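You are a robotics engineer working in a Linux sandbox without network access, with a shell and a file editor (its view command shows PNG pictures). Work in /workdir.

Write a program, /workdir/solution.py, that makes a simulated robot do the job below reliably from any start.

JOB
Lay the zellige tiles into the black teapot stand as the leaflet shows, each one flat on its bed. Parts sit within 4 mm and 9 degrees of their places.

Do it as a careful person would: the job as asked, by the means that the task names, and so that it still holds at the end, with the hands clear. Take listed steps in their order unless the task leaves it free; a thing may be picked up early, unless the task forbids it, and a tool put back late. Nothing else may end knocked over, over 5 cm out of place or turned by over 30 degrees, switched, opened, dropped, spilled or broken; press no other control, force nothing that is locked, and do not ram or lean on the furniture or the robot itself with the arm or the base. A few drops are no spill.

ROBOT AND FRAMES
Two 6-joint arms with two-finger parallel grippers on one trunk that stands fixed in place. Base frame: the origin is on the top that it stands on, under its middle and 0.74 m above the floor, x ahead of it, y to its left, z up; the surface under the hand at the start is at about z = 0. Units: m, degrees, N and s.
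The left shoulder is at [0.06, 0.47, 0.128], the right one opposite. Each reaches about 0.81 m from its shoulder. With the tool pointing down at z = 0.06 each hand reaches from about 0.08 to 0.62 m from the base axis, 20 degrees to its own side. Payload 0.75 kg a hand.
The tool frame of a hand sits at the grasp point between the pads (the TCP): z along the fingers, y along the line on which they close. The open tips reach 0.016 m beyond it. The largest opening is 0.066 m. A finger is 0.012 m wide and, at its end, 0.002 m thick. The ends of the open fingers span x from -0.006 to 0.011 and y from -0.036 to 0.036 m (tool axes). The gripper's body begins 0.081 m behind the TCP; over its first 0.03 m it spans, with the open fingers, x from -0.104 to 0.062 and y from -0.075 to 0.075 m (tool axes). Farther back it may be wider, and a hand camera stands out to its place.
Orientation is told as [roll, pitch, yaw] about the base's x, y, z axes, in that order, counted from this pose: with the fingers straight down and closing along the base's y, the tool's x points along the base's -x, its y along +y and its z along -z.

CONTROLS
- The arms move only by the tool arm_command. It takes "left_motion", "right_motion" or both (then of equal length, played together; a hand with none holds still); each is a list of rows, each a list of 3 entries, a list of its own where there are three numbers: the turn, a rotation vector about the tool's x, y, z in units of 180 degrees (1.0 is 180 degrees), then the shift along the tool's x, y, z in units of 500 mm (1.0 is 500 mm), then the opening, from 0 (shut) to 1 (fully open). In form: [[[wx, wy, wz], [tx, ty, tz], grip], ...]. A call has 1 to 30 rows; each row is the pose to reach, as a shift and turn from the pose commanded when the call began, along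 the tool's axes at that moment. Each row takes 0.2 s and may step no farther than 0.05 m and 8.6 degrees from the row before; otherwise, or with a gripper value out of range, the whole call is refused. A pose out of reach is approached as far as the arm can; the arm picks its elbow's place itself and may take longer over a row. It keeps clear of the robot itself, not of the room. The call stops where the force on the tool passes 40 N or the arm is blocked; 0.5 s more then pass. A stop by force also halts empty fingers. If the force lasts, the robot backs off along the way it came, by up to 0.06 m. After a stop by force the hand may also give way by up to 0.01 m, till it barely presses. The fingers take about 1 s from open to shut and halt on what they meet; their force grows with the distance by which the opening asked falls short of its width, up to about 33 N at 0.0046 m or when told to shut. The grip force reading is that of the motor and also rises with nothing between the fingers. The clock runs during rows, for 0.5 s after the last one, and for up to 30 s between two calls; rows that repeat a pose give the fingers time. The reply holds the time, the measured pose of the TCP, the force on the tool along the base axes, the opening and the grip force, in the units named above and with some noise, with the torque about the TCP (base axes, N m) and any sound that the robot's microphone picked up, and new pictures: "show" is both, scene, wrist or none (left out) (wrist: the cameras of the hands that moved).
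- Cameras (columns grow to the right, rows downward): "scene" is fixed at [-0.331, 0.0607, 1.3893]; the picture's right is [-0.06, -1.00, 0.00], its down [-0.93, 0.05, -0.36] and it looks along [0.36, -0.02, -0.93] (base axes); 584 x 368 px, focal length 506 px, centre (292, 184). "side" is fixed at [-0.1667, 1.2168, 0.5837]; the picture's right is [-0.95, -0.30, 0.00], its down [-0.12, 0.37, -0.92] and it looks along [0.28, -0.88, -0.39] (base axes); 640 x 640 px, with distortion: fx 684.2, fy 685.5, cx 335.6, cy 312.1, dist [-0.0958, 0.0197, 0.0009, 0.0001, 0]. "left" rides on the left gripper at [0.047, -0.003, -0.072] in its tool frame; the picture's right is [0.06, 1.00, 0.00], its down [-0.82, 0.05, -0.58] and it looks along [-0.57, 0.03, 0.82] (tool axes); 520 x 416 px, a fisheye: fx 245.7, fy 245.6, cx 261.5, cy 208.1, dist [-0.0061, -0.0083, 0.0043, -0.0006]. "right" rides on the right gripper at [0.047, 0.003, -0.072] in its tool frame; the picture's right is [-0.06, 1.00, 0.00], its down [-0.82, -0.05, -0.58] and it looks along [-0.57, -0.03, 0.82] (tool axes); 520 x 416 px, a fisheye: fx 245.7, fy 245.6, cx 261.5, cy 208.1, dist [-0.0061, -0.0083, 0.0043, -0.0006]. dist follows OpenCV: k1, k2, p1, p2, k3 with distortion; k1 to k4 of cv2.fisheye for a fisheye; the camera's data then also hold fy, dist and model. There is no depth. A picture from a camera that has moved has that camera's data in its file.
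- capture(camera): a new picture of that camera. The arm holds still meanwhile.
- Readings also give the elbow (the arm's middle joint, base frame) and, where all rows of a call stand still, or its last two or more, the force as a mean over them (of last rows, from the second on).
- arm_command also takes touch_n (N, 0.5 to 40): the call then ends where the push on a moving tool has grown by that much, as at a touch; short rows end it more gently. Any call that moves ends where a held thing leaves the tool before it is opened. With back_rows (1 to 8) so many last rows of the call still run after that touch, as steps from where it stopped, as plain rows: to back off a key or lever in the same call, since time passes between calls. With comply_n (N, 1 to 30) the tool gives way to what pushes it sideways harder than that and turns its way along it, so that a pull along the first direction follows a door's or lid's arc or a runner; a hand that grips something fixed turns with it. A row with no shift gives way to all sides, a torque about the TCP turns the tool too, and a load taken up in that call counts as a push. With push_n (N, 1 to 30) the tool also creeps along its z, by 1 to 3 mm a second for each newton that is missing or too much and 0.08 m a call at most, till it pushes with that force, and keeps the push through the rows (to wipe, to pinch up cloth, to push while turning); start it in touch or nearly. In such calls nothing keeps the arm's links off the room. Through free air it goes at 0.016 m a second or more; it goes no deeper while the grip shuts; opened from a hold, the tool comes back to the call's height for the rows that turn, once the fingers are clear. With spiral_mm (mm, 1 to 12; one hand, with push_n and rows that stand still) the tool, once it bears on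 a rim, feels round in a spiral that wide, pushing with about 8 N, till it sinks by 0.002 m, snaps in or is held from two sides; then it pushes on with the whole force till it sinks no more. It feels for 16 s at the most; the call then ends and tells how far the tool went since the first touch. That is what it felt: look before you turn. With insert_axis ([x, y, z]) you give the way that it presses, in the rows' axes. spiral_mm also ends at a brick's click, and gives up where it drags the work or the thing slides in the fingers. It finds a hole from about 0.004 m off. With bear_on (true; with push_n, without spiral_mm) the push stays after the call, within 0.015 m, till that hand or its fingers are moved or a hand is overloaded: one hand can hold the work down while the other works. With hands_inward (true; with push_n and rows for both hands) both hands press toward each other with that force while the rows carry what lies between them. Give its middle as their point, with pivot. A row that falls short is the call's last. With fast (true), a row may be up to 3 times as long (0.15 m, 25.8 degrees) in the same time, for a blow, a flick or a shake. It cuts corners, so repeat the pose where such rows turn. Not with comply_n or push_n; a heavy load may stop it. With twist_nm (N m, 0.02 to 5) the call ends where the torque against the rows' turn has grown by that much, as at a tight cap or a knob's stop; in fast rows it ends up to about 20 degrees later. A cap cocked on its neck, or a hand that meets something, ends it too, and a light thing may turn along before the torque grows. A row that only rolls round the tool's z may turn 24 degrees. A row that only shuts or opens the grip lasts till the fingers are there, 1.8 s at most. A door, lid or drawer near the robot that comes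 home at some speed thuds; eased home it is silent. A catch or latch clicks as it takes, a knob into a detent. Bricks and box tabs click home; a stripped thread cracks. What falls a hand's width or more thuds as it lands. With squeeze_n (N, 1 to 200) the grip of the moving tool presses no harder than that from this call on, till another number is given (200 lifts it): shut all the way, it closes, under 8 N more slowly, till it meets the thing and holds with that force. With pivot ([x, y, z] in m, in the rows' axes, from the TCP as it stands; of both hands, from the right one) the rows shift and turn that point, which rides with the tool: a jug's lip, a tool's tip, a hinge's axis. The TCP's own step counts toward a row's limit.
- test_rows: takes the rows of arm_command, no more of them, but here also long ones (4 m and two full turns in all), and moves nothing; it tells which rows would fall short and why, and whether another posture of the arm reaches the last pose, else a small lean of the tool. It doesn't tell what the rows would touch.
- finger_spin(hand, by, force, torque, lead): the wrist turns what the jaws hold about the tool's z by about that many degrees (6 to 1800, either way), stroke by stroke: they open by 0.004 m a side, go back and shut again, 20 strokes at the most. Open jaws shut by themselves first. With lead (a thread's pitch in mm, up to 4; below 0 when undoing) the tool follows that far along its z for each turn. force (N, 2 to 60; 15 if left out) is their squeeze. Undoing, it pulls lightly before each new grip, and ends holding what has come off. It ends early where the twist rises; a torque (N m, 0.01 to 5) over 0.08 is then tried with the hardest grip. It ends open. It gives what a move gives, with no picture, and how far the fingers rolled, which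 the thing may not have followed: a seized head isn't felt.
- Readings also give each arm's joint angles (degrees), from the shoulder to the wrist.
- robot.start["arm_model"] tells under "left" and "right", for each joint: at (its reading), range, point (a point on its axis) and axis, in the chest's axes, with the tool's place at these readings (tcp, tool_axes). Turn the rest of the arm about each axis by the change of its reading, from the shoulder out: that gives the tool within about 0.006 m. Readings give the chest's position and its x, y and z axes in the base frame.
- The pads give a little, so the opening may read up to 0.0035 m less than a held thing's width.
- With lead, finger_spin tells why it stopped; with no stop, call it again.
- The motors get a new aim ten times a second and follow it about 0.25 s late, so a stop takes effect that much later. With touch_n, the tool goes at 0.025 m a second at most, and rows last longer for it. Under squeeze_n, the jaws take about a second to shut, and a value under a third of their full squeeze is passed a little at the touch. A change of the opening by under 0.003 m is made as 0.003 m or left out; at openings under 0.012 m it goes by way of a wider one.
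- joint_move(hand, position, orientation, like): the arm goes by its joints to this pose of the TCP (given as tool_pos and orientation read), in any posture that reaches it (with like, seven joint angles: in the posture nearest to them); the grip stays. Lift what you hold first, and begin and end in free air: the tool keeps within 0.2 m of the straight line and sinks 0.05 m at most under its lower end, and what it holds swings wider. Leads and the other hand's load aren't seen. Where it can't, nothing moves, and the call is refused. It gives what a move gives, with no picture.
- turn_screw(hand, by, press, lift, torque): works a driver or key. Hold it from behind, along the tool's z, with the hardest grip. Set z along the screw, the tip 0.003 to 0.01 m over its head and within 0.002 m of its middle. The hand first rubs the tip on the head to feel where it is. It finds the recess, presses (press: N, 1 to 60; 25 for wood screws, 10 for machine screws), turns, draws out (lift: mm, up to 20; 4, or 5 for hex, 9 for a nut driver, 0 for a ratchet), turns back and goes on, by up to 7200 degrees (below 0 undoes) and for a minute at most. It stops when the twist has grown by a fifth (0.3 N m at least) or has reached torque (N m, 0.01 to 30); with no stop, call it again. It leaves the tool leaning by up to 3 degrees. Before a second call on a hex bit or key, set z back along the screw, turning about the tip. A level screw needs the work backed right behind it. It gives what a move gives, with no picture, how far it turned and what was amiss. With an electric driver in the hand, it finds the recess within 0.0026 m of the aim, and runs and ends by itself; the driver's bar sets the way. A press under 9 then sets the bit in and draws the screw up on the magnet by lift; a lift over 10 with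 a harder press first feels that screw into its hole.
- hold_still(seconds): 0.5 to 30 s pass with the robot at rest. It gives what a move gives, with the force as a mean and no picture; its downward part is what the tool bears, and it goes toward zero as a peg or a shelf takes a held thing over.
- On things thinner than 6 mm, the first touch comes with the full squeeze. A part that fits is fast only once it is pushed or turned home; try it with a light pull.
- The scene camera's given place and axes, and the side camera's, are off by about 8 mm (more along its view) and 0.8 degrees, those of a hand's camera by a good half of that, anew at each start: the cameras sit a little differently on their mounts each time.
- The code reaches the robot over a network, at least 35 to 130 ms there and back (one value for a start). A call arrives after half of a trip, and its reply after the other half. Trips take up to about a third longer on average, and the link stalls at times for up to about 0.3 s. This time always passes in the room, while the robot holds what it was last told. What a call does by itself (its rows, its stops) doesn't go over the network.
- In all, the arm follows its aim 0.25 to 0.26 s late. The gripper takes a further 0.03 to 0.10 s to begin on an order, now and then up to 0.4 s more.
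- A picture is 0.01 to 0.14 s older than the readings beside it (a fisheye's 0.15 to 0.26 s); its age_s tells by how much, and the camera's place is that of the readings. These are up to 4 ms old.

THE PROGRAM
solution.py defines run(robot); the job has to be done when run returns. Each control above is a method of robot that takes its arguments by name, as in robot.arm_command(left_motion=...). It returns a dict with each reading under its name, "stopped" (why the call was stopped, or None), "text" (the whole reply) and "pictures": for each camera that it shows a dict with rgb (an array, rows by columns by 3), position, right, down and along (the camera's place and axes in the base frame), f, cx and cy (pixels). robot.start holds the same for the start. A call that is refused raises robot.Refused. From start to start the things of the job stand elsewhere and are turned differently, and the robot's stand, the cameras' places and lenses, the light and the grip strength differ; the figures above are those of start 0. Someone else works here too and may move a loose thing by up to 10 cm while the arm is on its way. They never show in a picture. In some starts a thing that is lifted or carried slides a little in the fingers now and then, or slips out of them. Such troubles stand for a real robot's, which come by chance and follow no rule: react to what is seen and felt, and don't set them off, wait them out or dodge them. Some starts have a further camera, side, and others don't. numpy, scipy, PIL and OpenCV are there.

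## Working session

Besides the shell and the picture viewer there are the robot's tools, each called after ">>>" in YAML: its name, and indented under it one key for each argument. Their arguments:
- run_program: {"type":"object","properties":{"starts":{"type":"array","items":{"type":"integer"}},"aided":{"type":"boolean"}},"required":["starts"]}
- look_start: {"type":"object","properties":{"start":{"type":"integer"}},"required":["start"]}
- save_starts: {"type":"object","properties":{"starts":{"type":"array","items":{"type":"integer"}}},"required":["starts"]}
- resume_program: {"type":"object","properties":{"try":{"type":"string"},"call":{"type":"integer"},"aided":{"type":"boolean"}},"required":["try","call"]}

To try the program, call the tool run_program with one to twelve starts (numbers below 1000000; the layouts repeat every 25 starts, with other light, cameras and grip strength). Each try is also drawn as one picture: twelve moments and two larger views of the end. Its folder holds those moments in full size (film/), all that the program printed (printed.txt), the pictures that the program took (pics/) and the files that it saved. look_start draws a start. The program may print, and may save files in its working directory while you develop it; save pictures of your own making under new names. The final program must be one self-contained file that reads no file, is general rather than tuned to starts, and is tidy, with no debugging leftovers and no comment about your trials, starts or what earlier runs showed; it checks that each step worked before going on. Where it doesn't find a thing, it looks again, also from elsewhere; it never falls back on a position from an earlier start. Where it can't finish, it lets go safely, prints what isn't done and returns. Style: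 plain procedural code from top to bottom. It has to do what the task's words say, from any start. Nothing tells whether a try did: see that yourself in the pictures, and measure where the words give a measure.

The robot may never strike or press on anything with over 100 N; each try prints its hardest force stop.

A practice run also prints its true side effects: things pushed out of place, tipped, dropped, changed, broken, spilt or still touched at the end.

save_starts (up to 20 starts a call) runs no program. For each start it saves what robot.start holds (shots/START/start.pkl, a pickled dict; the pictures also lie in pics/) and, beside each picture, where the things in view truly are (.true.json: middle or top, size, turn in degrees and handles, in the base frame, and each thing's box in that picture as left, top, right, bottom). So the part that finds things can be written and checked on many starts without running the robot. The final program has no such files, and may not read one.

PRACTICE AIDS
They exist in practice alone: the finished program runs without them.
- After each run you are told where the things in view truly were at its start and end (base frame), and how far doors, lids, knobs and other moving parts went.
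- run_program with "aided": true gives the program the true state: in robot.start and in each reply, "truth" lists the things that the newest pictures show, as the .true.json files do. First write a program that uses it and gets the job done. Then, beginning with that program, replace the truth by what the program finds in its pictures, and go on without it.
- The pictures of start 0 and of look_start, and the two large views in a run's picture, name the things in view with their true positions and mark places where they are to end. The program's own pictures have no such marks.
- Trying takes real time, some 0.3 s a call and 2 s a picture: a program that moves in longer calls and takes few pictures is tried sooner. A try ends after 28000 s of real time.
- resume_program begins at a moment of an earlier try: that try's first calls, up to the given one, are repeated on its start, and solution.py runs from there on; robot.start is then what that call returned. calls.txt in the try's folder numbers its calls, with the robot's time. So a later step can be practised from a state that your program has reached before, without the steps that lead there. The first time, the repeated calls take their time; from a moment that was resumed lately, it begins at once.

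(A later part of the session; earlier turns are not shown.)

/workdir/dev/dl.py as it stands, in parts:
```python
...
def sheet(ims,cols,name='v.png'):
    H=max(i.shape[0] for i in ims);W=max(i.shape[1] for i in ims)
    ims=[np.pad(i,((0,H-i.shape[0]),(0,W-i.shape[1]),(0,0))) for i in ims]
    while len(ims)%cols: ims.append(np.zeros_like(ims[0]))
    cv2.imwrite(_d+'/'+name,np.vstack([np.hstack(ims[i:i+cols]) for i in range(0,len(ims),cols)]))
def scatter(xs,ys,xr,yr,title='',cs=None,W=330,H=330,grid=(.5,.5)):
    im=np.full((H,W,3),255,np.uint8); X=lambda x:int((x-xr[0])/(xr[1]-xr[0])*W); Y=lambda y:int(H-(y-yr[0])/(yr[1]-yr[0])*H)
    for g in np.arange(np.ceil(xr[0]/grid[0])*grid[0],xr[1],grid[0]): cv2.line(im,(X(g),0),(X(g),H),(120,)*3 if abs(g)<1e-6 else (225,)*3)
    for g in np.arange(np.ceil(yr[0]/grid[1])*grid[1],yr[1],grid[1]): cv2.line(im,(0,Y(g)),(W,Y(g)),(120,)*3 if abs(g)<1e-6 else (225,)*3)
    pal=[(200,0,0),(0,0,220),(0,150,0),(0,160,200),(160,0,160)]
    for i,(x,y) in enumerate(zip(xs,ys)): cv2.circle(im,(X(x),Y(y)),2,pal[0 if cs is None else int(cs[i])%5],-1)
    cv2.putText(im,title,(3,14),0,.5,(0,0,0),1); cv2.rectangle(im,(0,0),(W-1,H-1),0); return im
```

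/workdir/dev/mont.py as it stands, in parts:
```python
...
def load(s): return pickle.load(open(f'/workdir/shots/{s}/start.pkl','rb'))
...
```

```bash
cd /workdir/dev; cat > a11.py <<'E'
import pickle,numpy as np,sys
np.set_printoptions(precision=2,suppress=True,linewidth=220)
for s in (3,4):
    L=pickle.load(open(f'../runs/011_start{s}/log.pkl','rb'))
    from collections import defaultdict
    cnt=defaultdict(list); d=defaultdict(int)
    for e in L: d[(e[0],e[1],e[3])]+=1
    for k,v in d.items(): cnt[k[2]].append(v-1)
    for st in cnt: print(s,st,cnt[st])
    for st in range(5):
        E=np.array([e[5] for e in L if e[3]==st and e[4]==1])
        if len(E): print('after first nudge st',st,E.mean(0),E.std(0),np.abs(E).max(0))
L=pickle.load(open(f'../runs/011_start3/log.pkl','rb'))
prev=None
for e in L[:75]:
    if prev is not None: print('      dq',e[6]-prev[6],' want',prev[8]-prev[6],' daim',e[7]-prev[7],'lag',e[6]-e[7])
    print(e[0],e[1],round(e[2],2),e[3],e[4],e[5]); prev=e
E
python3 a11.py
```

```text
3 0 [1, 1, 1, 2, 1, 3, 2, 3, 2, 1, 1, 1, 4, 1, 2, 1, 1, 3, 1, 2, 1, 1, 1, 1, 1, 3, 1, 1]
3 1 [2, 1, 1, 2, 5, 9, 6, 1, 1, 4, 4, 3, 9, 3, 1, 1, 1, 5, 3, 2, 2, 2, 4, 2, 1, 4, 1, 1]
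3 2 [1, 2, 11, 1, 9, 3, 4, 3, 9, 7, 11, 10, 11, 2, 1, 11, 9, 1, 11, 5, 11, 3, 6, 2, 1, 11, 3, 11]
3 3 [2, 11, 1, 1, 1, 8, 4, 5, 1, 2, 11, 2, 2, 11, 1, 5, 1, 10, 11, 10, 1, 1, 1, 9, 1, 11, 1, 9]
3 4 [1, 1, 1, 1, 1, 1, 1, 1, 1, 1, 1, 1, 1, 1, 1, 1, 1, 1, 1, 1, 1, 1, 1, 1, 1, 1, 1, 1]
after first nudge st 0 [ 0.01 -0.16  0.33 -0.04  0.07 -0.06] [0.92 0.62 3.24 0.17 0.52 0.16] [2.42 1.6  8.06 0.45 0.92 0.5 ]
after first nudge st 1 [ 0.21  0.    0.54  0.02 -0.24 -0.02] [0.77 0.54 1.79 0.3  0.46 0.17] [1.28 1.55 4.77 0.73 0.96 0.34]
after first nudge st 2 [-0.31  0.05  0.02  0.05 -0.07  0.  ] [0.68 0.45 2.23 0.25 0.4  0.14] [1.73 1.19 8.58 0.53 0.8  0.33]
after first nudge st 3 [-0.39  0.08 -0.78  0.05  0.12  0.04] [0.99 0.52 1.57 0.32 0.45 0.15] [3.39 1.78 4.47 0.54 0.85 0.35]
after first nudge st 4 [ 1.03 -0.03  1.43  0.03 -0.27  0.03] [0.82 0.41 1.71 0.33 0.55 0.14] [2.91 0.96 4.21 0.6  1.66 0.28]
4 0 [2, 1, 1, 1, 1, 1, 1, 4, 1, 1, 1, 2, 1, 2, 2, 1, 1, 3, 4, 1, 1, 2, 1, 1, 1, 3, 1, 1]
4 1 [1, 2, 1, 5, 1, 2, 1, 1, 2, 1, 1, 4, 1, 7, 1, 1, 1, 4, 1, 1, 1, 1, 3, 2, 1, 11, 1, 8]
4 2 [4, 5, 4, 4, 2, 1, 1, 4, 11, 5, 7, 3, 2, 11, 6, 1, 1, 11, 1, 1, 3, 2, 1, 11, 4, 2, 11, 9]
4 3 [1, 4, 1, 5, 8, 1, 1, 11, 1, 1, 10, 7, 3, 7, 2, 9, 1, 1, 1, 1, 1, 1, 1, 2, 5, 11, 2, 5]
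4 4 [1, 1, 1, 1, 1, 1, 1, 1, 1, 1, 1, 1, 1, 1, 1, 1, 1, 1, 1, 1, 1, 1, 1, 1, 1, 1, 1, 1]
after first nudge st 0 [0.11 0.   0.73 0.05 0.01 0.05] [1.03 0.66 2.6  0.15 0.49 0.19] [2.45 1.39 7.78 0.3  0.84 0.49]
after first nudge st 1 [ 0.22  0.08  0.58  0.07 -0.3   0.04] [0.7  0.48 1.76 0.24 0.35 0.2 ] [1.85 1.31 5.87 0.6  1.06 0.67]
after first nudge st 2 [-0.12 -0.06  0.    0.04  0.11 -0.  ] [0.63 0.41 1.55 0.27 0.3  0.16] [1.67 1.09 5.07 0.6  0.6  0.32]
after first nudge st 3 [-0.35  0.02 -0.9   0.04  0.06 -0.  ] [0.77 0.41 1.38 0.27 0.44 0.17] [2.37 1.12 4.87 0.63 0.92 0.46]
after first nudge st 4 [ 1.21 -0.07  1.23 -0.01 -0.28 -0.  ] [0.99 0.37 2.35 0.34 0.56 0.15] [3.15 0.95 7.18 0.69 1.2  0.38]
right 0 0.44 0 0 [ 1.68  1.   -8.71  0.03 -0.28 -0.28]
      dq [ 0.03  1.23 -0.26  0.33 -0.59 -0.06]  want [ 0.    1.12  0.    0.27 -0.63  0.  ]  daim [ 0.    1.12  0.    0.39 -0.63  0.  ] lag [-0.33  0.56  0.87  0.01  0.21 -0.15]
right 0 0.44 0 1 [-1.08 -0.47 -0.51 -0.29 -0.67 -0.28]
      dq [0. 0. 0. 0. 0. 0.]  want [ 0.    0.    0.   -0.13  0.28  0.33]  daim [0. 0. 0. 0. 0. 0.] lag [-0.33  0.56  0.87  0.01  0.21 -0.15]
right 0 0.44 1 0 [-1.08 -0.47 -8.51 -0.29 -0.67 -0.28]
      dq [-0.    0.09  1.57 -0.01 -2.3  -0.01]  want [ 0.    0.    1.7  -0.13 -2.13  0.31]  daim [ 0.    0.    2.27 -0.17 -2.13  0.46] lag [-0.33  0.65  0.17  0.17  0.04 -0.62]
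right 0 0.44 1 1 [-1.18 -0.4   0.01 -0.28 -0.03 -0.28]
      dq [ 0.01  0.    0.1  -0.01  0.04  0.41]  want [ 0.    0.    0.   -0.12  0.31  0.32]  daim [ 0.    0.    0.   -0.12  0.4   0.32] lag [-0.33  0.66  0.26  0.28 -0.32 -0.54]
right 0 0.44 1 2 [-0.48 -0.42  0.5  -0.27 -0.17  0.12]
      dq [0. 0. 0. 0. 0. 0.]  want [ 0.    0.    0.   -0.12  0.13  0.  ]  daim [0. 0. 0. 0. 0. 0.] lag [-0.33  0.66  0.26  0.28 -0.32 -0.54]
right 0 0.44 2 0 [-0.48 -0.42 -7.5  -0.27 -0.17  0.12]
      dq [ 0.03  0.02  1.33 -0.1  -1.93  0.05]  want [ 0.    0.    1.5  -0.11 -2.05  0.  ]  daim [ 0.    0.    1.5  -0.11 -2.44  0.  ] lag [-0.3   0.67  0.09  0.29  0.19 -0.48]
right 0 0.44 2 1 [-0.34 -0.28 -0.78 -0.18  0.41  0.12]
      dq [0. 0. 0. 0. 0. 0.]  want [ 0.    0.    0.   -0.08  0.09  0.  ]  daim [0. 0. 0. 0. 0. 0.] lag [-0.3   0.67  0.09  0.29  0.19 -0.48]
right 0 0.44 3 0 [-0.34 -0.28 -9.78 -0.18  0.41  0.12]
      dq [ 0.11  0.98  0.24 -0.38 -0.4   0.24]  want [ 0.    1.27  0.   -0.08 -0.25  0.  ]  daim [ 0.    1.44  0.   -0.08 -0.25  0.  ] lag [-0.19  0.22  0.33 -0.01  0.05 -0.24]
right 0 0.44 3 1 [ 0.57  0.23 -1.12  0.18 -0.41  0.12]
      dq [ 0.01  0.26 -0.02 -0.   -0.24  0.01]  want [ 0.    0.    0.23  0.07 -0.5   0.  ]  daim [ 0.    0.    0.31  0.09 -0.52  0.  ] lag [-0.19  0.48 -0.   -0.1   0.33 -0.23]
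right 0 0.44 3 2 [-0.15  0.17  0.78  0.18 -0.41  0.12]
      dq [0. 0. 0. 0. 0. 0.]  want [0.   0.   0.   0.05 0.   0.  ]  daim [0. 0. 0. 0. 0. 0.] lag [-0.19  0.48 -0.   -0.1   0.33 -0.23]
right 0 0.44 4 0 [-0.15  0.17 12.78  0.18 -0.41  0.12]
      dq [-0.01 -1.45  0.14  0.35  0.76 -0.04]  want [0. 0. 0. 0. 0. 0.]  daim [ 0.   -2.67  0.    0.05  0.95  0.  ] lag [-0.2   1.71  0.14  0.2   0.14 -0.27]
right 0 0.44 4 1 [ 1.94 -0.96  2.41 -0.15  0.13  0.22]
      dq [ -4.34  10.69 -22.16  -0.28  11.76  13.44]  want [0. 0. 0. 0. 0. 0.]  daim [ -4.84  11.98 -23.12   0.04  11.96  13.45] lag [ 0.3   0.42  1.09 -0.12 -0.06 -0.29]
right 1 0.5 0 0 [ 0.91  0.03 -8.91  0.12 -0.16 -0.03]
      dq [-0.05  0.06  1.59  0.06 -2.23 -0.06]  want [ 0.    0.    1.71  0.   -2.33  0.  ]  daim [ 0.    0.    2.56  0.   -2.46  0.  ] lag [ 0.25  0.48  0.13 -0.07  0.18 -0.34]
right 1 0.5 0 1 [-0.01  0.26 -0.18  0.06  0.42 -0.03]
      dq [0. 0. 0. 0. 0. 0.]  want [0.   0.   0.   0.07 0.   0.  ]  daim [0. 0. 0. 0. 0. 0.] lag [ 0.25  0.48  0.13 -0.07  0.18 -0.34]
right 1 0.5 1 0 [-0.01  0.26 -8.18  0.06  0.42 -0.03]
      dq [ 0.05  1.08  0.03 -0.07 -0.17  0.06]  want [ 0.    0.94  0.    0.07 -0.19  0.  ]  daim [ 0.    0.98  0.    0.07 -0.19  0.  ] lag [ 0.29  0.59  0.16 -0.21  0.19 -0.28]
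right 1 0.5 1 1 [ 0.38  0.13  1.37  0.14 -0.52 -0.03]
      dq [0. 0. 0. 0. 0. 0.]  want [ 0.   -0.16  0.    0.   -0.06  0.  ]  daim [0. 0. 0. 0. 0. 0.] lag [ 0.29  0.59  0.16 -0.21  0.19 -0.28]
right 1 0.5 2 0 [ 0.38  0.13 -6.63  0.14 -0.52 -0.03]
      dq [-0.    0.11  0.94 -0.01 -1.55  0.  ]  want [ 0.    0.    1.29  0.   -1.76  0.  ]  daim [ 0.    0.    1.29 -0.   -1.76  0.  ] lag [ 0.29  0.7  -0.19 -0.21  0.4  -0.28]
right 1 0.5 2 1 [-0.75  0.17 -0.81  0.14 -0.02 -0.03]
      dq [-0.05  0.02  0.29  0.08 -0.24 -0.07]  want [0.   0.   0.15 0.05 0.   0.  ]  daim [0.   0.   0.15 0.05 0.   0.  ] lag [ 0.24  0.71 -0.05 -0.18  0.15 -0.35]
right 1 0.5 2 2 [-0.23  0.34  0.79  0.06 -0.08 -0.03]
      dq [0. 0. 0. 0. 0. 0.]  want [0.   0.   0.   0.09 0.06 0.  ]  daim [0. 0. 0. 0. 0. 0.] lag [ 0.24  0.71 -0.05 -0.18  0.15 -0.35]
right 1 0.5 3 0 [-0.23  0.34 -8.21  0.06 -0.08 -0.03]
      dq [-0.18  0.06  1.3   0.39 -1.7   0.02]  want [ 0.    0.    1.6   0.09 -2.05  0.  ]  daim [ 0.    0.    1.6   0.09 -2.05  0.  ] lag [ 0.05  0.77 -0.35  0.12  0.5  -0.33]
right 1 0.5 3 1 [-0.02  0.5  -1.08 -0.32  0.26  0.27]
      dq [ 0.    0.24  0.2  -0.04 -0.22 -0.19]  want [ 0.    0.1   0.    0.14  0.   -0.31]  daim [ 0.    0.4   0.    0.23  0.   -0.84] lag [ 0.06  0.61 -0.15 -0.15  0.28  0.32]
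right 1 0.5 3 2 [ 0.47  0.64  2.01 -0.28  0.04  0.07]
      dq [ 0.    0.06 -0.39  0.39  0.49  0.  ]  want [ 0.    0.   -0.4   0.17  0.42  0.  ]  daim [ 0.    0.   -1.45  0.17  0.7   0.  ] lag [0.06 0.67 0.9  0.07 0.07 0.32]
right 1 0.5 3 3 [ 0.39 -0.81  0.51 -0.66 -0.12  0.17]
      dq [-0.   -0.01 -0.35 -0.02  0.21 -0.3 ]  want [ 0.    0.    0.   -0.22 -0.1   0.  ]  daim [ 0.    0.    0.   -0.22 -0.13  0.  ] lag [0.05 0.66 0.56 0.27 0.41 0.03]
right 1 0.5 3 4 [-0.58 -0.68 -1.28 -0.64  0.02 -0.13]
      dq [ 0.    0.02  0.17 -0.39 -0.34 -0.1 ]  want [ 0.    0.    0.25 -0.19 -0.19  0.  ]  daim [ 0.    0.    0.8  -0.19 -0.19  0.  ] lag [ 0.06  0.68 -0.08  0.07  0.26 -0.07]
right 1 0.5 3 5 [-1.    0.72 -0.28 -0.26  0.18 -0.33]
      dq [-0.   -0.03  0.28 -0.04 -0.04  0.31]  want [0.   0.   0.   0.19 0.26 0.29]  daim [0.   0.   0.   0.22 0.48 0.53] lag [ 0.05  0.65  0.21 -0.2  -0.26 -0.29]
right 1 0.5 3 6 [ 0.28  0.88  0.91 -0.22 -0.04 -0.03]
      dq [ 0.01  0.04 -0.06  0.41  0.32  0.01]  want [ 0.   -0.13  0.    0.24  0.    0.  ]  daim [ 0.   -1.04  0.    0.24  0.    0.  ] lag [ 0.07  1.72  0.14 -0.02  0.06 -0.28]
right 1 0.5 3 7 [ 1.22 -0.75  0.9  -0.62 -0.34  0.07]
      dq [-0.01 -0.09 -0.34 -0.02  0.29 -0.  ]  want [ 0.    0.   -0.24 -0.21  0.    0.  ]  daim [ 0.    0.   -0.91 -0.29  0.    0.  ] lag [ 0.06  1.63  0.71  0.24  0.35 -0.29]
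right 1 0.5 3 8 [ 0.49 -0.58 -1.59 -0.6  -0.2   0.07]
      dq [-0.06  0.03  0.26 -0.35 -0.67  0.02]  want [ 0.    0.    0.31 -0.16 -0.55  0.  ]  daim [ 0.    0.    0.98 -0.16 -0.55  0.  ] lag [-0.01  1.67 -0.01  0.05  0.22 -0.26]
right 1 0.5 3 9 [-0.68  1.26  0.02 -0.26  0.18  0.07]
      dq [ 0.05 -0.04  0.25 -0.12 -0.05  0.08]  want [0.14 0.   0.   0.   0.18 0.  ]  daim [0.42 0.   0.   0.   0.35 0.  ] lag [-0.37  1.63  0.23 -0.07 -0.17 -0.18]
right 1 0.5 3 10 [ 0.35  1.25  0.91 -0.14  0.02  0.07]
      dq [ 0.03 -0.03  0.01  0.41 -0.18  0.02]  want [ 0.    0.   -0.07  0.34  0.    0.  ]  daim [ 0.    0.   -0.63  0.34  0.    0.  ] lag [-0.34  1.6   0.87 -0.   -0.35 -0.16]
right 1 0.5 3 11 [-0.33 -0.54  0.73 -0.54  0.22  0.17]
      dq [0. 0. 0. 0. 0. 0.]  want [ 0.    0.    0.   -0.15  0.09  0.  ]  daim [0. 0. 0. 0. 0. 0.] lag [-0.34  1.6   0.87 -0.   -0.35 -0.16]
right 1 0.5 4 0 [-0.33 -0.54 12.73 -0.54  0.22  0.17]
      dq [ 0.04  0.03 -2.04 -0.04  3.23 -0.02]  want [0. 0. 0. 0. 0. 0.]  daim [ 0.    0.   -2.5  -0.22  3.47  0.  ] lag [-0.29  1.63  1.33  0.17 -0.6  -0.17]
right 1 0.5 4 1 [ 1.61 -0.8   2.57 -0.51 -1.    0.07]
      dq [  2.22 -22.23  29.24  -0.63  -8.66  72.37]  want [0. 0. 0. 0. 0. 0.]  daim [  2.05 -21.97  30.18  -0.39  -9.    72.41] lag [-0.12  1.37  0.38 -0.08 -0.26 -0.22]
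right 2 0.39 0 0 [ -0.47  -0.69 -11.67   0.11   0.66  -0.11]
      dq [ 0.03  0.93  0.77 -0.01 -1.19  0.04]  want [ 0.    1.1   0.85 -0.2  -1.28  0.  ]  daim [ 0.    1.96  1.07 -0.28 -1.56  0.  ] lag [-0.09  0.34  0.08  0.2   0.11 -0.18]
right 2 0.39 0 1 [-0.06 -0.85 -1.59  0.12  0.16 -0.11]
      dq [0. 0. 0. 0. 0. 0.]  want [ 0.    0.21  0.   -0.24  0.    0.  ]  daim [0. 0. 0. 0. 0. 0.] lag [-0.09  0.34  0.08  0.2   0.11 -0.18]
right 2 0.39 1 0 [-0.06 -0.85 -9.59  0.12  0.16 -0.11]
      dq [ 0.02  0.54  1.21 -0.39 -1.73  0.18]  want [ 0.    0.75  0.91 -0.24 -1.5   0.  ]  daim [ 0.    0.75  0.91 -0.24 -1.5   0.  ] lag [-0.07  0.12  0.37  0.04 -0.12 -0.  ]
right 2 0.39 1 1 [ 0.82  0.39 -0.08  0.48  0.15 -0.11]
      dq [0. 0. 0. 0. 0. 0.]  want [ 0.    0.    0.    0.11 -0.22  0.  ]  daim [0. 0. 0. 0. 0. 0.] lag [-0.07  0.12  0.37  0.04 -0.12 -0.  ]
right 2 0.39 2 0 [ 0.82  0.39 -8.08  0.48  0.15 -0.11]
      dq [ 0.    1.2   0.11 -0.06 -0.54  0.03]  want [ 0.    1.17  0.    0.11 -0.5   0.  ]  daim [ 0.    1.17  0.    0.14 -0.62  0.  ] lag [-0.07  0.15  0.49 -0.16 -0.04  0.03]
right 2 0.39 2 1 [ 0.62  0.58  0.69  0.53 -0.63 -0.11]
      dq [-0.03  0.26 -0.04  0.06 -0.14 -0.05]  want [ 0.    0.    0.    0.17 -0.17  0.  ]  daim [ 0.    0.    0.    0.17 -0.2   0.  ] lag [-0.1   0.41  0.45 -0.26  0.02 -0.02]
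right 2 0.39 2 2 [ 0.14  0.53  2.28  0.47 -0.71 -0.11]
      dq [ 0.02 -0.17 -0.01  0.57  0.05 -0.01]  want [ 0.   -0.34  0.    0.16  0.06  0.  ]  daim [ 0.   -1.44  0.    0.16  0.06  0.  ] lag [-0.07  1.68  0.44  0.16  0.01 -0.04]
right 2 0.39 2 3 [ 0.08 -1.61  1.07 -0.05 -0.58  0.09]
      dq [-0.01 -0.29  0.04 -0.63 -0.2   0.06]  want [ 0.   -0.15  0.   -0.46  0.    0.  ]  daim [ 0.   -0.15  0.   -0.46  0.    0.  ] lag [-0.08  1.54  0.48 -0.01 -0.19  0.02]
right 2 0.39 2 4 [-0.72  0.6  -0.69  0.52 -0.13 -0.11]
      dq [ 0.02 -0.05  0.03 -0.02  0.16  0.03]  want [0.   0.   0.12 0.18 0.   0.  ]  daim [0.   0.   0.41 0.18 0.   0.  ] lag [-0.06  1.48  0.11 -0.21 -0.04  0.05]
right 2 0.39 2 5 [ 0.02  0.55 -0.9   0.54 -0.27 -0.11]
      dq [-0.   -0.03  0.02  0.31  0.05 -0.03]  want [0.   0.   0.   0.16 0.   0.  ]  daim [0.   0.   0.   0.16 0.   0.  ] lag [-0.06  1.46  0.13 -0.06  0.02  0.02]
right 2 0.39 2 6 [ 0.31 -0.48 -1.01  0.26 -0.32 -0.01]
      dq [ 0.   -0.02  0.03 -0.   -0.01  0.  ]  want [ 0.    0.    0.21 -0.14 -0.42  0.  ]  daim [ 0.    0.    0.21 -0.21 -0.42  0.  ] lag [-0.06  1.43 -0.05  0.15  0.42  0.02]
right 2 0.39 2 7 [ 0.45 -0.49 -1.01  0.26 -0.32 -0.01]
      dq [ 0.01  0.04  0.26 -0.02 -0.66  0.02]  want [ 0.    0.    0.21 -0.14 -0.45  0.  ]  daim [ 0.    0.    0.21 -0.14 -0.45  0.  ] lag [-0.05  1.47  0.    0.27  0.22  0.04]
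right 2 0.39 2 8 [-0.43 -0.49  0.51  0.28  0.04 -0.01]
      dq [ 0.05 -0.01  0.25 -0.51 -0.03  0.07]  want [ 0.    0.    0.   -0.14  0.11  0.  ]  daim [ 0.    0.    0.   -0.14  0.33  0.  ] lag [ 0.    1.46  0.25 -0.1  -0.14  0.11]
right 2 0.39 2 9 [ 0.94  0.89  1.61  0.74 -0.17 -0.21]
      dq [-0.05 -0.06 -0.27  0.31  0.38 -0.09]  want [ 0.    0.   -0.34  0.26  0.28  0.  ]  daim [ 0.    0.   -1.01  0.26  0.28  0.  ] lag [-0.05  1.4   0.99 -0.05 -0.04  0.02]
right 2 0.39 2 10 [ 0.69  0.19 -0.1   0.46 -0.21 -0.11]
      dq [ 0.01  0.04 -0.12  0.    0.08  0.01]  want [ 0.    0.    0.    0.06 -0.18  0.  ]  daim [ 0.    0.    0.    0.06 -0.23  0.  ] lag [-0.05  1.43  0.88 -0.1   0.27  0.03]
right 2 0.39 2 11 [ 0.33  0.15 -0.4   0.46 -0.21 -0.11]
      dq [0. 0. 0. 0. 0. 0.]  want [ 0.    0.    0.    0.   -0.09  0.  ]  daim [0. 0. 0. 0. 0. 0.] lag [-0.05  1.43  0.88 -0.1   0.27  0.03]
right 2 0.39 3 0 [ 0.33  0.15 -9.4   0.46 -0.21 -0.11]
      dq [ 0.02  0.57  1.1   0.   -2.17  0.03]  want [ 0.    0.63  1.06  0.   -1.93  0.  ]  daim [ 0.    1.72  1.76  0.   -1.93  0.  ] lag [-0.03  0.28  0.21 -0.1   0.03  0.06]
right 2 0.39 3 1 [-0.6  -0.   -0.27  0.46  0.29 -0.11]
      dq [0. 0. 0. 0. 0. 0.]  want [0.   0.   0.   0.   0.16 0.  ]  daim [0. 0. 0. 0. 0. 0.] lag [-0.03  0.28  0.21 -0.1   0.03  0.06]
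right 2 0.39 4 0 [-0.6  -0.   11.73  0.46  0.29 -0.11]
      dq [-0.   -1.03 -0.92 -0.1   2.15 -0.08]  want [0. 0. 0. 0. 0. 0.]  daim [ 0.   -2.16 -1.92  0.    2.4   0.  ] lag [-0.03  1.41  1.21 -0.21 -0.23 -0.02]
right 2 0.39 4 1 [ 0.84  0.41  0.32  0.56  0.09 -0.21]
      dq [ 11.42  16.91 -30.65   0.72  14.02  19.14]  want [0. 0. 0. 0. 0. 0.]  daim [ 11.67  18.14 -31.05   0.46  14.23  19.86] lag [-0.28  0.18  1.62  0.06 -0.44 -0.73]
right 3 0.49 0 0 [ 1.71 -0.04 -8.51 -0.11 -0.2  -0.45]
      dq [ 0.02  1.2  -0.41  0.   -0.79  0.62]  want [ 0.    0.99  0.    0.   -0.61  0.45]  daim [ 0.    0.99  0.    0.   -1.04  0.45] lag [-0.26  0.4   1.21  0.06 -0.2  -0.56]
right 3 0.49 0 1 [-2.42 -0.25 -0.31 -0.11 -0.19  0.15]
      dq [-0.02  0.21 -0.29 -0.14  0.47  0.2 ]  want [ 0.    0.    0.   -0.07  0.64  0.  ]  daim [ 0.    0.    0.   -0.07  0.64  0.  ] lag [-0.28  0.6   0.92 -0.01 -0.36 -0.35]
right 3 0.49 0 2 [-1.9   0.47 -0.02  0.03 -0.58  0.34]
      dq [0. 0. 0. 0. 0. 0.]  want [ 0.    0.    0.    0.13  0.5  -0.37]  daim [0. 0. 0. 0. 0. 0.] lag [-0.28  0.6   0.92 -0.01 -0.36 -0.35]
right 3 0.49 1 0 [-1.9   0.47 -8.02  0.03 -0.58  0.34]
      dq [ 0.01  0.06  1.68  0.27 -1.43 -0.55]  want [ 0.    0.    1.57  0.13 -1.5  -0.37]  daim [ 0.    0.    2.31  0.13 -1.82 -0.9 ] lag [-0.27  0.67  0.29  0.13  0.03 -0.  ]
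right 3 0.49 1 1 [ 0.92 -0.61  1.06 -0.24 -0.89 -0.16]
      dq [ 0.13 -0.02 -0.12 -0.4   0.    0.02]  want [ 0.    0.   -0.19 -0.17  0.    0.  ]  daim [ 0.    0.   -1.   -0.17  0.    0.  ] lag [-0.14  0.65  1.16 -0.1   0.03  0.01]
right 3 0.49 1 2 [ 0.3  -0.25  0.28  0.15 -0.75 -0.36]
      dq [0. 0. 0. 0. 0. 0.]  want [ 0.    0.    0.   -0.07 -0.08  0.37]  daim [0. 0. 0. 0. 0. 0.] lag [-0.14  0.65  1.16 -0.1   0.03  0.01]
right 3 0.49 2 0 [ 0.3  -0.25 -7.72  0.15 -0.75 -0.36]
      dq [ 0.    0.02  1.65  0.04 -2.26  0.2 ]  want [ 0.    0.    1.51 -0.07 -2.05  0.38]  daim [ 0.    0.    2.45 -0.13 -2.05  0.73] lag [-0.14  0.67  0.36  0.07 -0.18 -0.52]
right 3 0.49 2 1 [ 0.09 -0.4   0.9   0.11 -0.17 -0.15]
      dq [0. 0. 0. 0. 0. 0.]  want [ 0.   -0.1   0.   -0.11  0.    0.  ]  daim [0. 0. 0. 0. 0. 0.] lag [-0.14  0.67  0.36  0.07 -0.18 -0.52]
right 3 0.49 3 0 [ 0.09 -0.4  -8.1   0.11 -0.17 -0.15]
      dq [ 0.03  0.02  1.39 -0.34 -2.    0.62]  want [ 0.    0.    1.59 -0.11 -2.16  0.  ]  daim [ 0.    0.    1.7  -0.11 -2.29  0.  ] lag [-0.12  0.69  0.06 -0.16  0.12  0.1 ]
right 3 0.49 3 1 [-0.25  0.61 -0.87  0.44  0.42  0.35]
      dq [0. 0. 0. 0. 0. 0.]  want [ 0.    0.13  0.    0.17  0.   -0.4 ]  daim [0. 0. 0. 0. 0. 0.] lag [-0.12  0.69  0.06 -0.16  0.12  0.1 ]
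right 3 0.49 4 0 [-0.25  0.61 11.13  0.44  0.42  0.35]
      dq [-0.01 -0.03 -2.05  0.23  2.82 -0.28]  want [0. 0. 0. 0. 0. 0.]  daim [ 0.    0.   -3.24  0.18  3.28 -0.45] lag [-0.12  0.66  1.24 -0.11 -0.33  0.28]
right 3 0.49 4 1 [-0.1  -0.17  0.5   0.22 -0.33  0.15]
      dq [ -5.61   3.59 -10.4    0.47   6.63 -43.69]  want [0. 0. 0. 0. 0. 0.]  daim [ -5.85   3.89 -10.61   0.26   6.75 -43.74] lag [ 0.12  0.36  1.46  0.1  -0.45  0.33]
right 4 0.51 0 0 [ 0.89 -0.12 -8.51 -0.24 -0.15  0.16]
      dq [ 0.    0.19  1.79 -0.04 -2.18 -0.2 ]  want [ 0.    0.    1.63  0.   -2.14  0.  ]  daim [ 0.    0.    2.89  0.   -2.59  0.  ] lag [ 0.12  0.55  0.36  0.06 -0.04  0.13]
right 4 0.51 0 1 [ 0.86  0.04  2.5  -0.2   0.04 -0.04]
      dq [0. 0. 0. 0. 0. 0.]  want [ 0.    0.   -0.49  0.    0.36  0.  ]  daim [0. 0. 0. 0. 0. 0.] lag [ 0.12  0.55  0.36  0.06 -0.04  0.13]
right 4 0.51 1 0 [ 0.86  0.04 -5.5  -0.2   0.04 -0.04]
      dq [-0.01  0.63  0.32  0.06 -0.66 -0.02]  want [ 0.    0.61  0.    0.   -0.36  0.  ]  daim [ 0.    0.74  0.    0.   -0.39  0.  ] lag [ 0.11  0.44  0.68  0.13 -0.31  0.1 ]
right 4 0.51 1 1 [ 0.42 -0.09  1.78 -0.26 -0.25 -0.04]
      dq [ 0.02  0.01 -0.   -0.04 -0.21  0.02]  want [ 0.   -0.2   0.    0.   -0.06  0.  ]  daim [ 0.   -1.28  0.    0.   -0.34  0.  ] lag [ 0.13  1.73  0.68  0.08 -0.18  0.13]
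right 4 0.51 1 2 [-0.36 -0.08  1.89 -0.22 -0.05 -0.04]
      dq [-0.01  0.01 -0.03  0.    0.03  0.09]  want [ 0.   -0.21  0.    0.    0.15  0.  ]  daim [ 0.   -0.21  0.    0.    0.15  0.  ] lag [ 0.12  1.95  0.64  0.08 -0.3   0.22]
right 4 0.51 1 3 [-0.41 -0.01  1.79 -0.22 -0.05  0.06]
      dq [ 0.01  0.   -0.01 -0.03  0.32  0.02]  want [ 0.   -0.2   0.    0.    0.16  0.  ]  daim [ 0.   -0.2   0.    0.    0.16  0.  ] lag [ 0.13  2.15  0.64  0.05 -0.14  0.24]
right 4 0.51 1 4 [ 0.75  0.01  1.78 -0.18 -0.37  0.06]
      dq [-0.02 -0.34 -0.02  0.01 -0.04 -0.02]  want [ 0.   -0.2   0.    0.   -0.15  0.  ]  daim [ 0.   -0.2   0.    0.   -0.24  0.  ] lag [0.11 2.01 0.61 0.06 0.06 0.21]
right 4 0.51 1 5 [ 0.17  0.17 -1.4  -0.2   0.04  0.06]
      dq [0. 0. 0. 0. 0. 0.]  want [ 0.    0.16  0.    0.05 -0.08  0.  ]  daim [0. 0. 0. 0. 0. 0.] lag [0.11 2.01 0.61 0.06 0.06 0.21]
right 4 0.51 2 0 [ 0.17  0.17 -9.4  -0.2   0.04  0.06]
      dq [-0.02  0.01  1.5   0.07 -2.14 -0.04]  want [ 0.    0.    1.81  0.05 -2.27  0.  ]  daim [ 0.    0.    2.07  0.09 -2.27  0.  ] lag [0.09 2.02 0.04 0.05 0.18 0.17]
right 4 0.51 2 1 [-0.81  0.09 -1.57 -0.26  0.67  0.06]
```

```bash
cd /workdir/dev; cat > a11b.py <<'E'
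from dl import *
ims=[]
for s in (3,4):
    L=pickle.load(open(f'../runs/011_start{s}/log.pkl','rb'))
    R=[]
    for a,b in zip(L[:-1],L[1:]):
        if a[0]==b[0] and a[1]==b[1] and np.abs(b[7]-a[7]).max()>1e-6:
            R.append(np.r_[b[7]-a[6],b[6]-a[6],np.abs(b[7]-a[7])[:5].max()>0.9 and np.abs(b[6]-a[6]).max()>0.8,a[0]=='left'])
    R=np.array(R)
    for j in (0,3,4,5):
        ims.append(scatter(R[:,j],R[:,6+j],(-1.2,1.2),(-1.2,1.2),f's{s} j{j} dq vs aim-q',R[:,12],W=380,H=380,grid=(.2,.2)))
    for j in (1,2):
        ims.append(scatter(R[:,j],R[:,6+j],(-3,2),(-2.5,2.5),f's{s} j{j} dq vs aim-q',R[:,13],W=380,H=380,grid=(.5,.5)))
sheet(ims,4)
E
python3 a11b.py
```

```text
(no output)
```

View /workdir/dev/v.png

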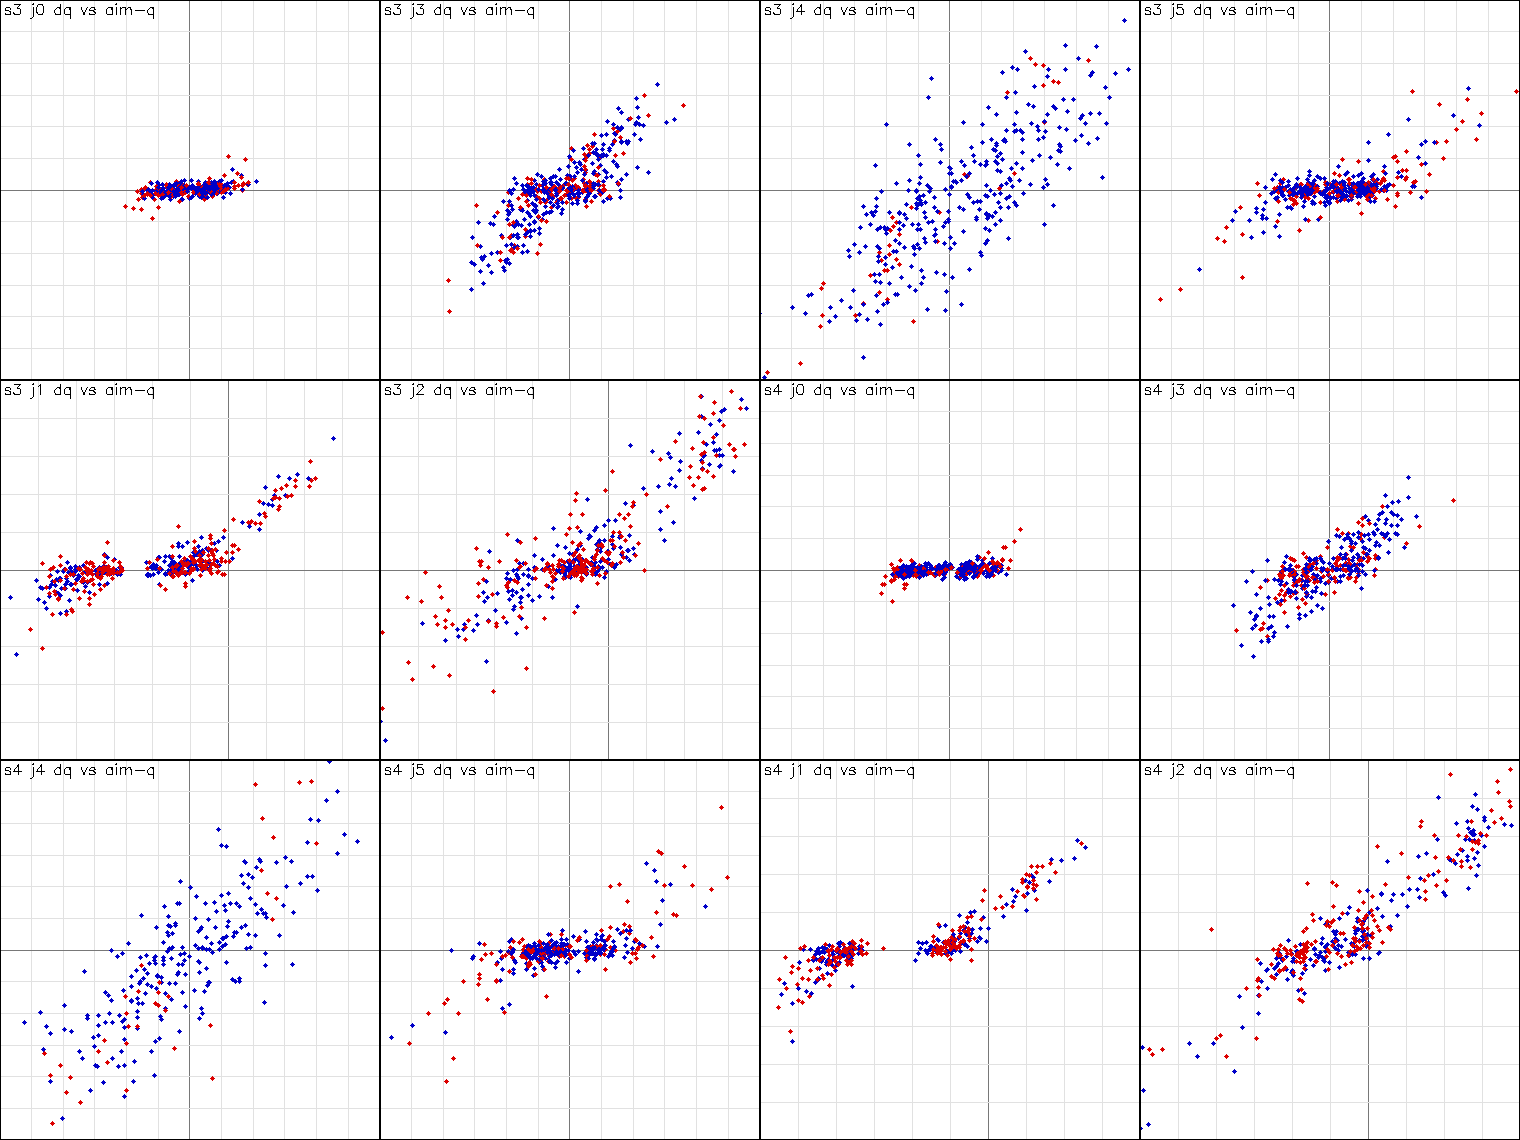

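```bash
cd /workdir/dev; cat > a11c.py <<'E'
from dl import *
for s in (3,4):
    L=pickle.load(open(f'../runs/011_start{s}/log.pkl','rb'))
    n=0
    for a,b in zip(L[:-1],L[1:]):
        if a[0]==b[0] and a[1]==b[1] and np.abs(b[7]-a[7]).max()>1e-6:
            da=b[7]-a[7]
            if np.abs(da[[0,1,2,5]]).max()<1e-6:
                n+=1
                if n<26: print(s,a[0][0],'lag0',(a[6]-a[7])[3:5],'daim',da[3:5],'dq',(b[6]-a[6]),'lag1',(b[6]-b[7])[3:5], 'roll',round(a[6][5]))
E
python3 a11c.py; head -c 1500 ../runs/011_start3/calls.txt
```

```text
3 r lag0 [0.07 0.07] daim [-0.22 -0.13] dq [-0.   -0.01 -0.35 -0.02  0.21 -0.3 ] lag1 [0.27 0.41] roll -37
3 r lag0 [-0.16 -0.04] daim [ 0.17 -0.2 ] dq [-0.03  0.26 -0.04  0.06 -0.14 -0.05] lag1 [-0.26  0.02] roll 36
3 r lag0 [-0.21 -0.04] daim [0.16 0.  ] dq [-0.   -0.03  0.02  0.31  0.05 -0.03] lag1 [-0.06  0.02] roll 36
3 r lag0 [0.27 0.22] daim [-0.14  0.33] dq [ 0.05 -0.01  0.25 -0.51 -0.03  0.07] lag1 [-0.1  -0.14] roll 36
3 r lag0 [-0.05 -0.04] daim [ 0.06 -0.23] dq [ 0.01  0.04 -0.12  0.    0.08  0.01] lag1 [-0.1   0.27] roll 36
3 r lag0 [ 0.06 -0.2 ] daim [-0.07  0.64] dq [-0.02  0.21 -0.29 -0.14  0.47  0.2 ] lag1 [-0.01 -0.36] roll 56
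3 r lag0 [ 0.25 -0.15] daim [-0.11  0.16] dq [-0.   -0.05  0.08 -0.12 -0.11  0.02] lag1 [ 0.24 -0.43] roll 12
3 r lag0 [ 0.24 -0.43] daim [0.   0.19] dq [ 0.    0.05 -0.09 -0.    0.04  0.  ] lag1 [ 0.24 -0.58] roll 12
3 r lag0 [ 0.24 -0.58] daim [0.   0.25] dq [ 0.    0.03 -0.06 -0.01  0.45  0.01] lag1 [ 0.23 -0.37] roll 12
3 r lag0 [ 0.23 -0.37] daim [ 0.   -0.47] dq [-0.02  0.01 -0.19 -0.21 -0.29  0.01] lag1 [ 0.02 -0.19] roll 12
3 r lag0 [ 0.05 -0.87] daim [0.05 0.26] dq [ 0.02 -0.07 -0.11  0.02  0.76 -0.08] lag1 [ 0.02 -0.37] roll -29
3 r lag0 [-0.22  0.25] daim [0.2  0.71] dq [0.02 0.2  0.42 0.14 0.37 0.04] lag1 [-0.29 -0.1 ] roll -29
3 r lag0 [ 0.29 -0.52] daim [-0.26  0.45] dq [ 0.03 -0.22  0.38 -0.59  0.08 -0.02] lag1 [-0.05 -0.88] roll -29
3 r lag0 [ 0.01 -0.23] daim [-0.08  0.15] dq [-0.03 -0.03  0.12  0.09 -0.04 -0.03] lag1 [ 0.18 -0.41] roll -29
3 r lag0 [-0.07 -0.16] daim [0.14 0.21] dq [ 0.04 -0.24  0.04  0.06 -0.11  0.04] lag1 [-0.16 -0.48] roll -29
3 r lag0 [-0.07 -0.34] daim [ 0.38 -0.33] dq [ 0.06  0.28  0.03  0.32  0.1  -0.15] lag1 [-0.13  0.1 ] roll 24
3 r lag0 [-0.01 -0.25] daim [0.25 0.15] dq [ 0.    0.06  0.05 -0.05  0.02  0.02] lag1 [-0.31 -0.38] roll 24
3 r lag0 [-0.31 -0.38] daim [0.3 0. ] dq [ 0.02  0.02  0.06  0.43  0.07 -0.04] lag1 [-0.18 -0.3 ] roll 24
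3 r lag0 [ 0.12 -0.48] daim [ 0.   -0.92] dq [-0.02  0.26 -0.08 -0.08 -0.58 -0.09] lag1 [ 0.04 -0.14] roll 24
3 r lag0 [-0.22 -0.  ] daim [0.2 0. ] dq [ 0.03  0.02 -0.03  0.43  0.14 -0.19] lag1 [0.01 0.13] roll -44
3 r lag0 [0.01 0.13] daim [-0.33 -0.07] dq [-0.01 -0.03  0.03 -0.35 -0.06  0.  ] lag1 [-0.02  0.15] roll -44
3 r lag0 [ 0.13 -0.19] daim [0.  0.5] dq [-0.02 -0.02  0.06  0.01  0.25 -0.02] lag1 [ 0.14 -0.45] roll -44
3 r lag0 [ 0.01 -0.34] daim [0.17 0.09] dq [ 0.03 -0.02 -0.36  0.23  0.76 -0.27] lag1 [0.06 0.34] roll 5
3 r lag0 [0.19 0.34] daim [-0.08 -0.42] dq [ 0.01  0.03 -0.09 -0.27 -0.83  0.  ] lag1 [ 0.   -0.07] roll 4
3 r lag0 [ 0.   -0.07] daim [0.17 0.49] dq [-0.02  0.1  -0.1   0.23  0.38 -0.02] lag1 [ 0.07 -0.18] roll 4
4 r lag0 [0.15 0.31] daim [-0.14  0.  ] dq [ 0.   -0.01  0.06  0.   -0.05  0.  ] lag1 [0.29 0.27] roll -50
4 r lag0 [0.29 0.27] daim [-0.15  0.  ] dq [-0.04 -0.01  0.13 -0.45 -0.15 -0.08] lag1 [-0.02  0.12] roll -50
4 r lag0 [-0.15  0.19] daim [0.14 0.25] dq [-0.02  0.05 -0.1   0.29  0.01 -0.19] lag1 [ 0.   -0.04] roll -36
4 r lag0 [0.12 0.22] daim [-0.32  0.  ] dq [ 0.06  0.05  0.05 -0.24 -0.07  0.06] lag1 [0.19 0.16] roll 36
4 r lag0 [-0.04  0.12] daim [-0.32  0.19] dq [-0.05  0.02 -0.15  0.    0.13 -0.05] lag1 [0.28 0.07] roll 56
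4 r lag0 [0.18 0.35] daim [ 0.25 -0.14] dq [-0.01  0.05 -0.05  0.   -0.   -0.01] lag1 [-0.07  0.5 ] roll 12
4 r lag0 [-0.03  0.03] daim [-0.13  0.26] dq [-0.01 -0.06  0.21  0.06  0.15 -0.02] lag1 [ 0.16 -0.08] roll 12
4 r lag0 [ 0.04 -0.13] daim [0.18 0.75] dq [ 0.03 -0.02 -0.04  0.03  1.19  0.02] lag1 [-0.11  0.31] roll -44
4 r lag0 [0.3  0.42] daim [-0.19  0.76] dq [ 0.02 -0.14  0.73 -0.54  0.42  0.05] lag1 [-0.06  0.08] roll -44
4 r lag0 [ 0.06 -0.05] daim [ 0.43 -0.14] dq [ 0.01  0.09 -0.16  0.11  0.16  0.01] lag1 [-0.26  0.25] roll 5
4 r lag0 [-0.11  0.39] daim [ 0.06 -0.41] dq [-0.01 -0.37  0.33  0.01 -1.07  0.08] lag1 [-0.16 -0.26] roll 5
4 r lag0 [0.09 0.44] daim [0.   0.57] dq [ 0.04 -0.03  0.54 -0.05 -0.2   0.07] lag1 [ 0.04 -0.33] roll 63
4 r lag0 [-0.06 -0.25] daim [-0.17 -0.5 ] dq [-0.04  0.   -0.06 -0.26 -0.09 -0.02] lag1 [-0.15  0.17] roll -29
4 r lag0 [-0.15 -0.19] daim [0.13 0.19] dq [-0.01 -0.03  0.01  0.    0.01 -0.01] lag1 [-0.28 -0.37] roll -29
4 r lag0 [-0.    0.11] daim [-0.27 -0.28] dq [-0.01 -0.08  0.07 -0.36  0.04  0.01] lag1 [-0.09  0.43] roll -29
4 r lag0 [-0.2  -0.14] daim [ 0.27 -0.3 ] dq [ 0.05 -0.01  0.14  0.14 -0.37  0.02] lag1 [-0.33 -0.21] roll 15
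4 r lag0 [-0.09 -0.26] daim [-0.28  0.09] dq [-0.01  0.49 -0.15 -0.28  0.56 -0.06] lag1 [-0.09  0.21] roll 15
4 r lag0 [ 0.06 -0.21] daim [0.31 0.  ] dq [-0.01  0.08 -0.04  0.2   0.07 -0.15] lag1 [-0.06 -0.13] roll -58
4 r lag0 [0.01 0.75] daim [-0.05  1.01] dq [-0.02 -0.01  0.57 -0.05  0.29 -0.  ] lag1 [0.01 0.04] roll -58
4 r lag0 [-0.09  0.3 ] daim [ 0.09 -0.35] dq [ 0.02 -0.01 -0.1  -0.03 -0.43  0.02] lag1 [-0.21  0.22] roll -18
4 l lag0 [-0.29  0.2 ] daim [0.2  0.74] dq [-0.04  0.03  0.22  0.59  0.55 -0.08] lag1 [0.09 0.  ] roll -31
4 l lag0 [0.12 0.29] daim [-0.2  0. ] dq [ 0.01  0.04  0.03 -0.09 -0.12  0.03] lag1 [0.22 0.16] roll -31
4 l lag0 [0.22 0.16] daim [-0.13  0.26] dq [-0.02  0.02  0.15 -0.39  0.08 -0.01] lag1 [-0.04 -0.02] roll -31
4 l lag0 [0.45 0.21] daim [-0.16 -0.15] dq [ 0.03 -0.17  0.05 -0.23 -0.23 -0.01] lag1 [0.38 0.14] roll 46
4 l lag0 [ 0.28 -0.24] daim [-0.07  0.37] dq [ 0.02  0.07 -0.03 -0.42  0.4   0.02] lag1 [-0.07 -0.2 ] roll -53
1 1.7 s joint_move
2 3.1 s joint_move
3 8.1 s arm_command
4 8.8 s arm_command
5 9.9 s arm_command
6 10.6 s arm_command
7 11.6 s arm_command
8 12.7 s arm_command
9 13.4 s arm_command
10 14.6 s arm_command
11 15.4 s arm_command
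12 17.8 s arm_command
13 18.9 s arm_command
14 19.7 s arm_command
15 20.6 s arm_command
16 21.4 s arm_command
17 22.4 s arm_command
18 23.1 s arm_command
19 24.1 s arm_command
20 24.9 s arm_command
21 25.7 s arm_command
22 26.4 s arm_command
23 27.3 s arm_command
24 28.2 s arm_command
25 29.0 s arm_command
26 29.8 s arm_command
27 30.5 s arm_command
28 31.5 s arm_command
29 32.3 s arm_command
30 36.3 s arm_command
31 37.3 s arm_command
32 38.0 s arm_command
33 38.8 s arm_command
34 39.6 s arm_command
35 40.5 s arm_command
36 41.3 s arm_command
37 42.1 s arm_command
38 42.8 s arm_command
39 43.6 s arm_command
40 44.4 s arm_command
41 45.2 s arm_command
42 46.0 s arm_command
43 46.7 s arm_command
44 47.9 s arm_command
45 49.1 s arm_command
46 49.8 s arm_command
47 52.9 s arm_command
48 53.6 s arm_command
49 54.4 s arm_command
50 55.4 s arm_command
51 56.1 s arm_command
52 57.1 s arm_command
53 58.1 s arm_command
54 59.2 s arm_command
55 60.0 s arm_command
56 62.4 s arm_command
57 63.5 s arm_command
58 64.3 s arm_command
59 65.3 s arm_command
60 66.0 s arm_command
61 66.8 s arm_command
62 67.6 s arm_command
63 68.6 s arm_command
64 69.6 s arm_command
65 70.3 s arm_command
66 71.1 s arm_command
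67 71.9 s arm_command
68 72.6 s arm_command
69 73.4 s arm_comman
```

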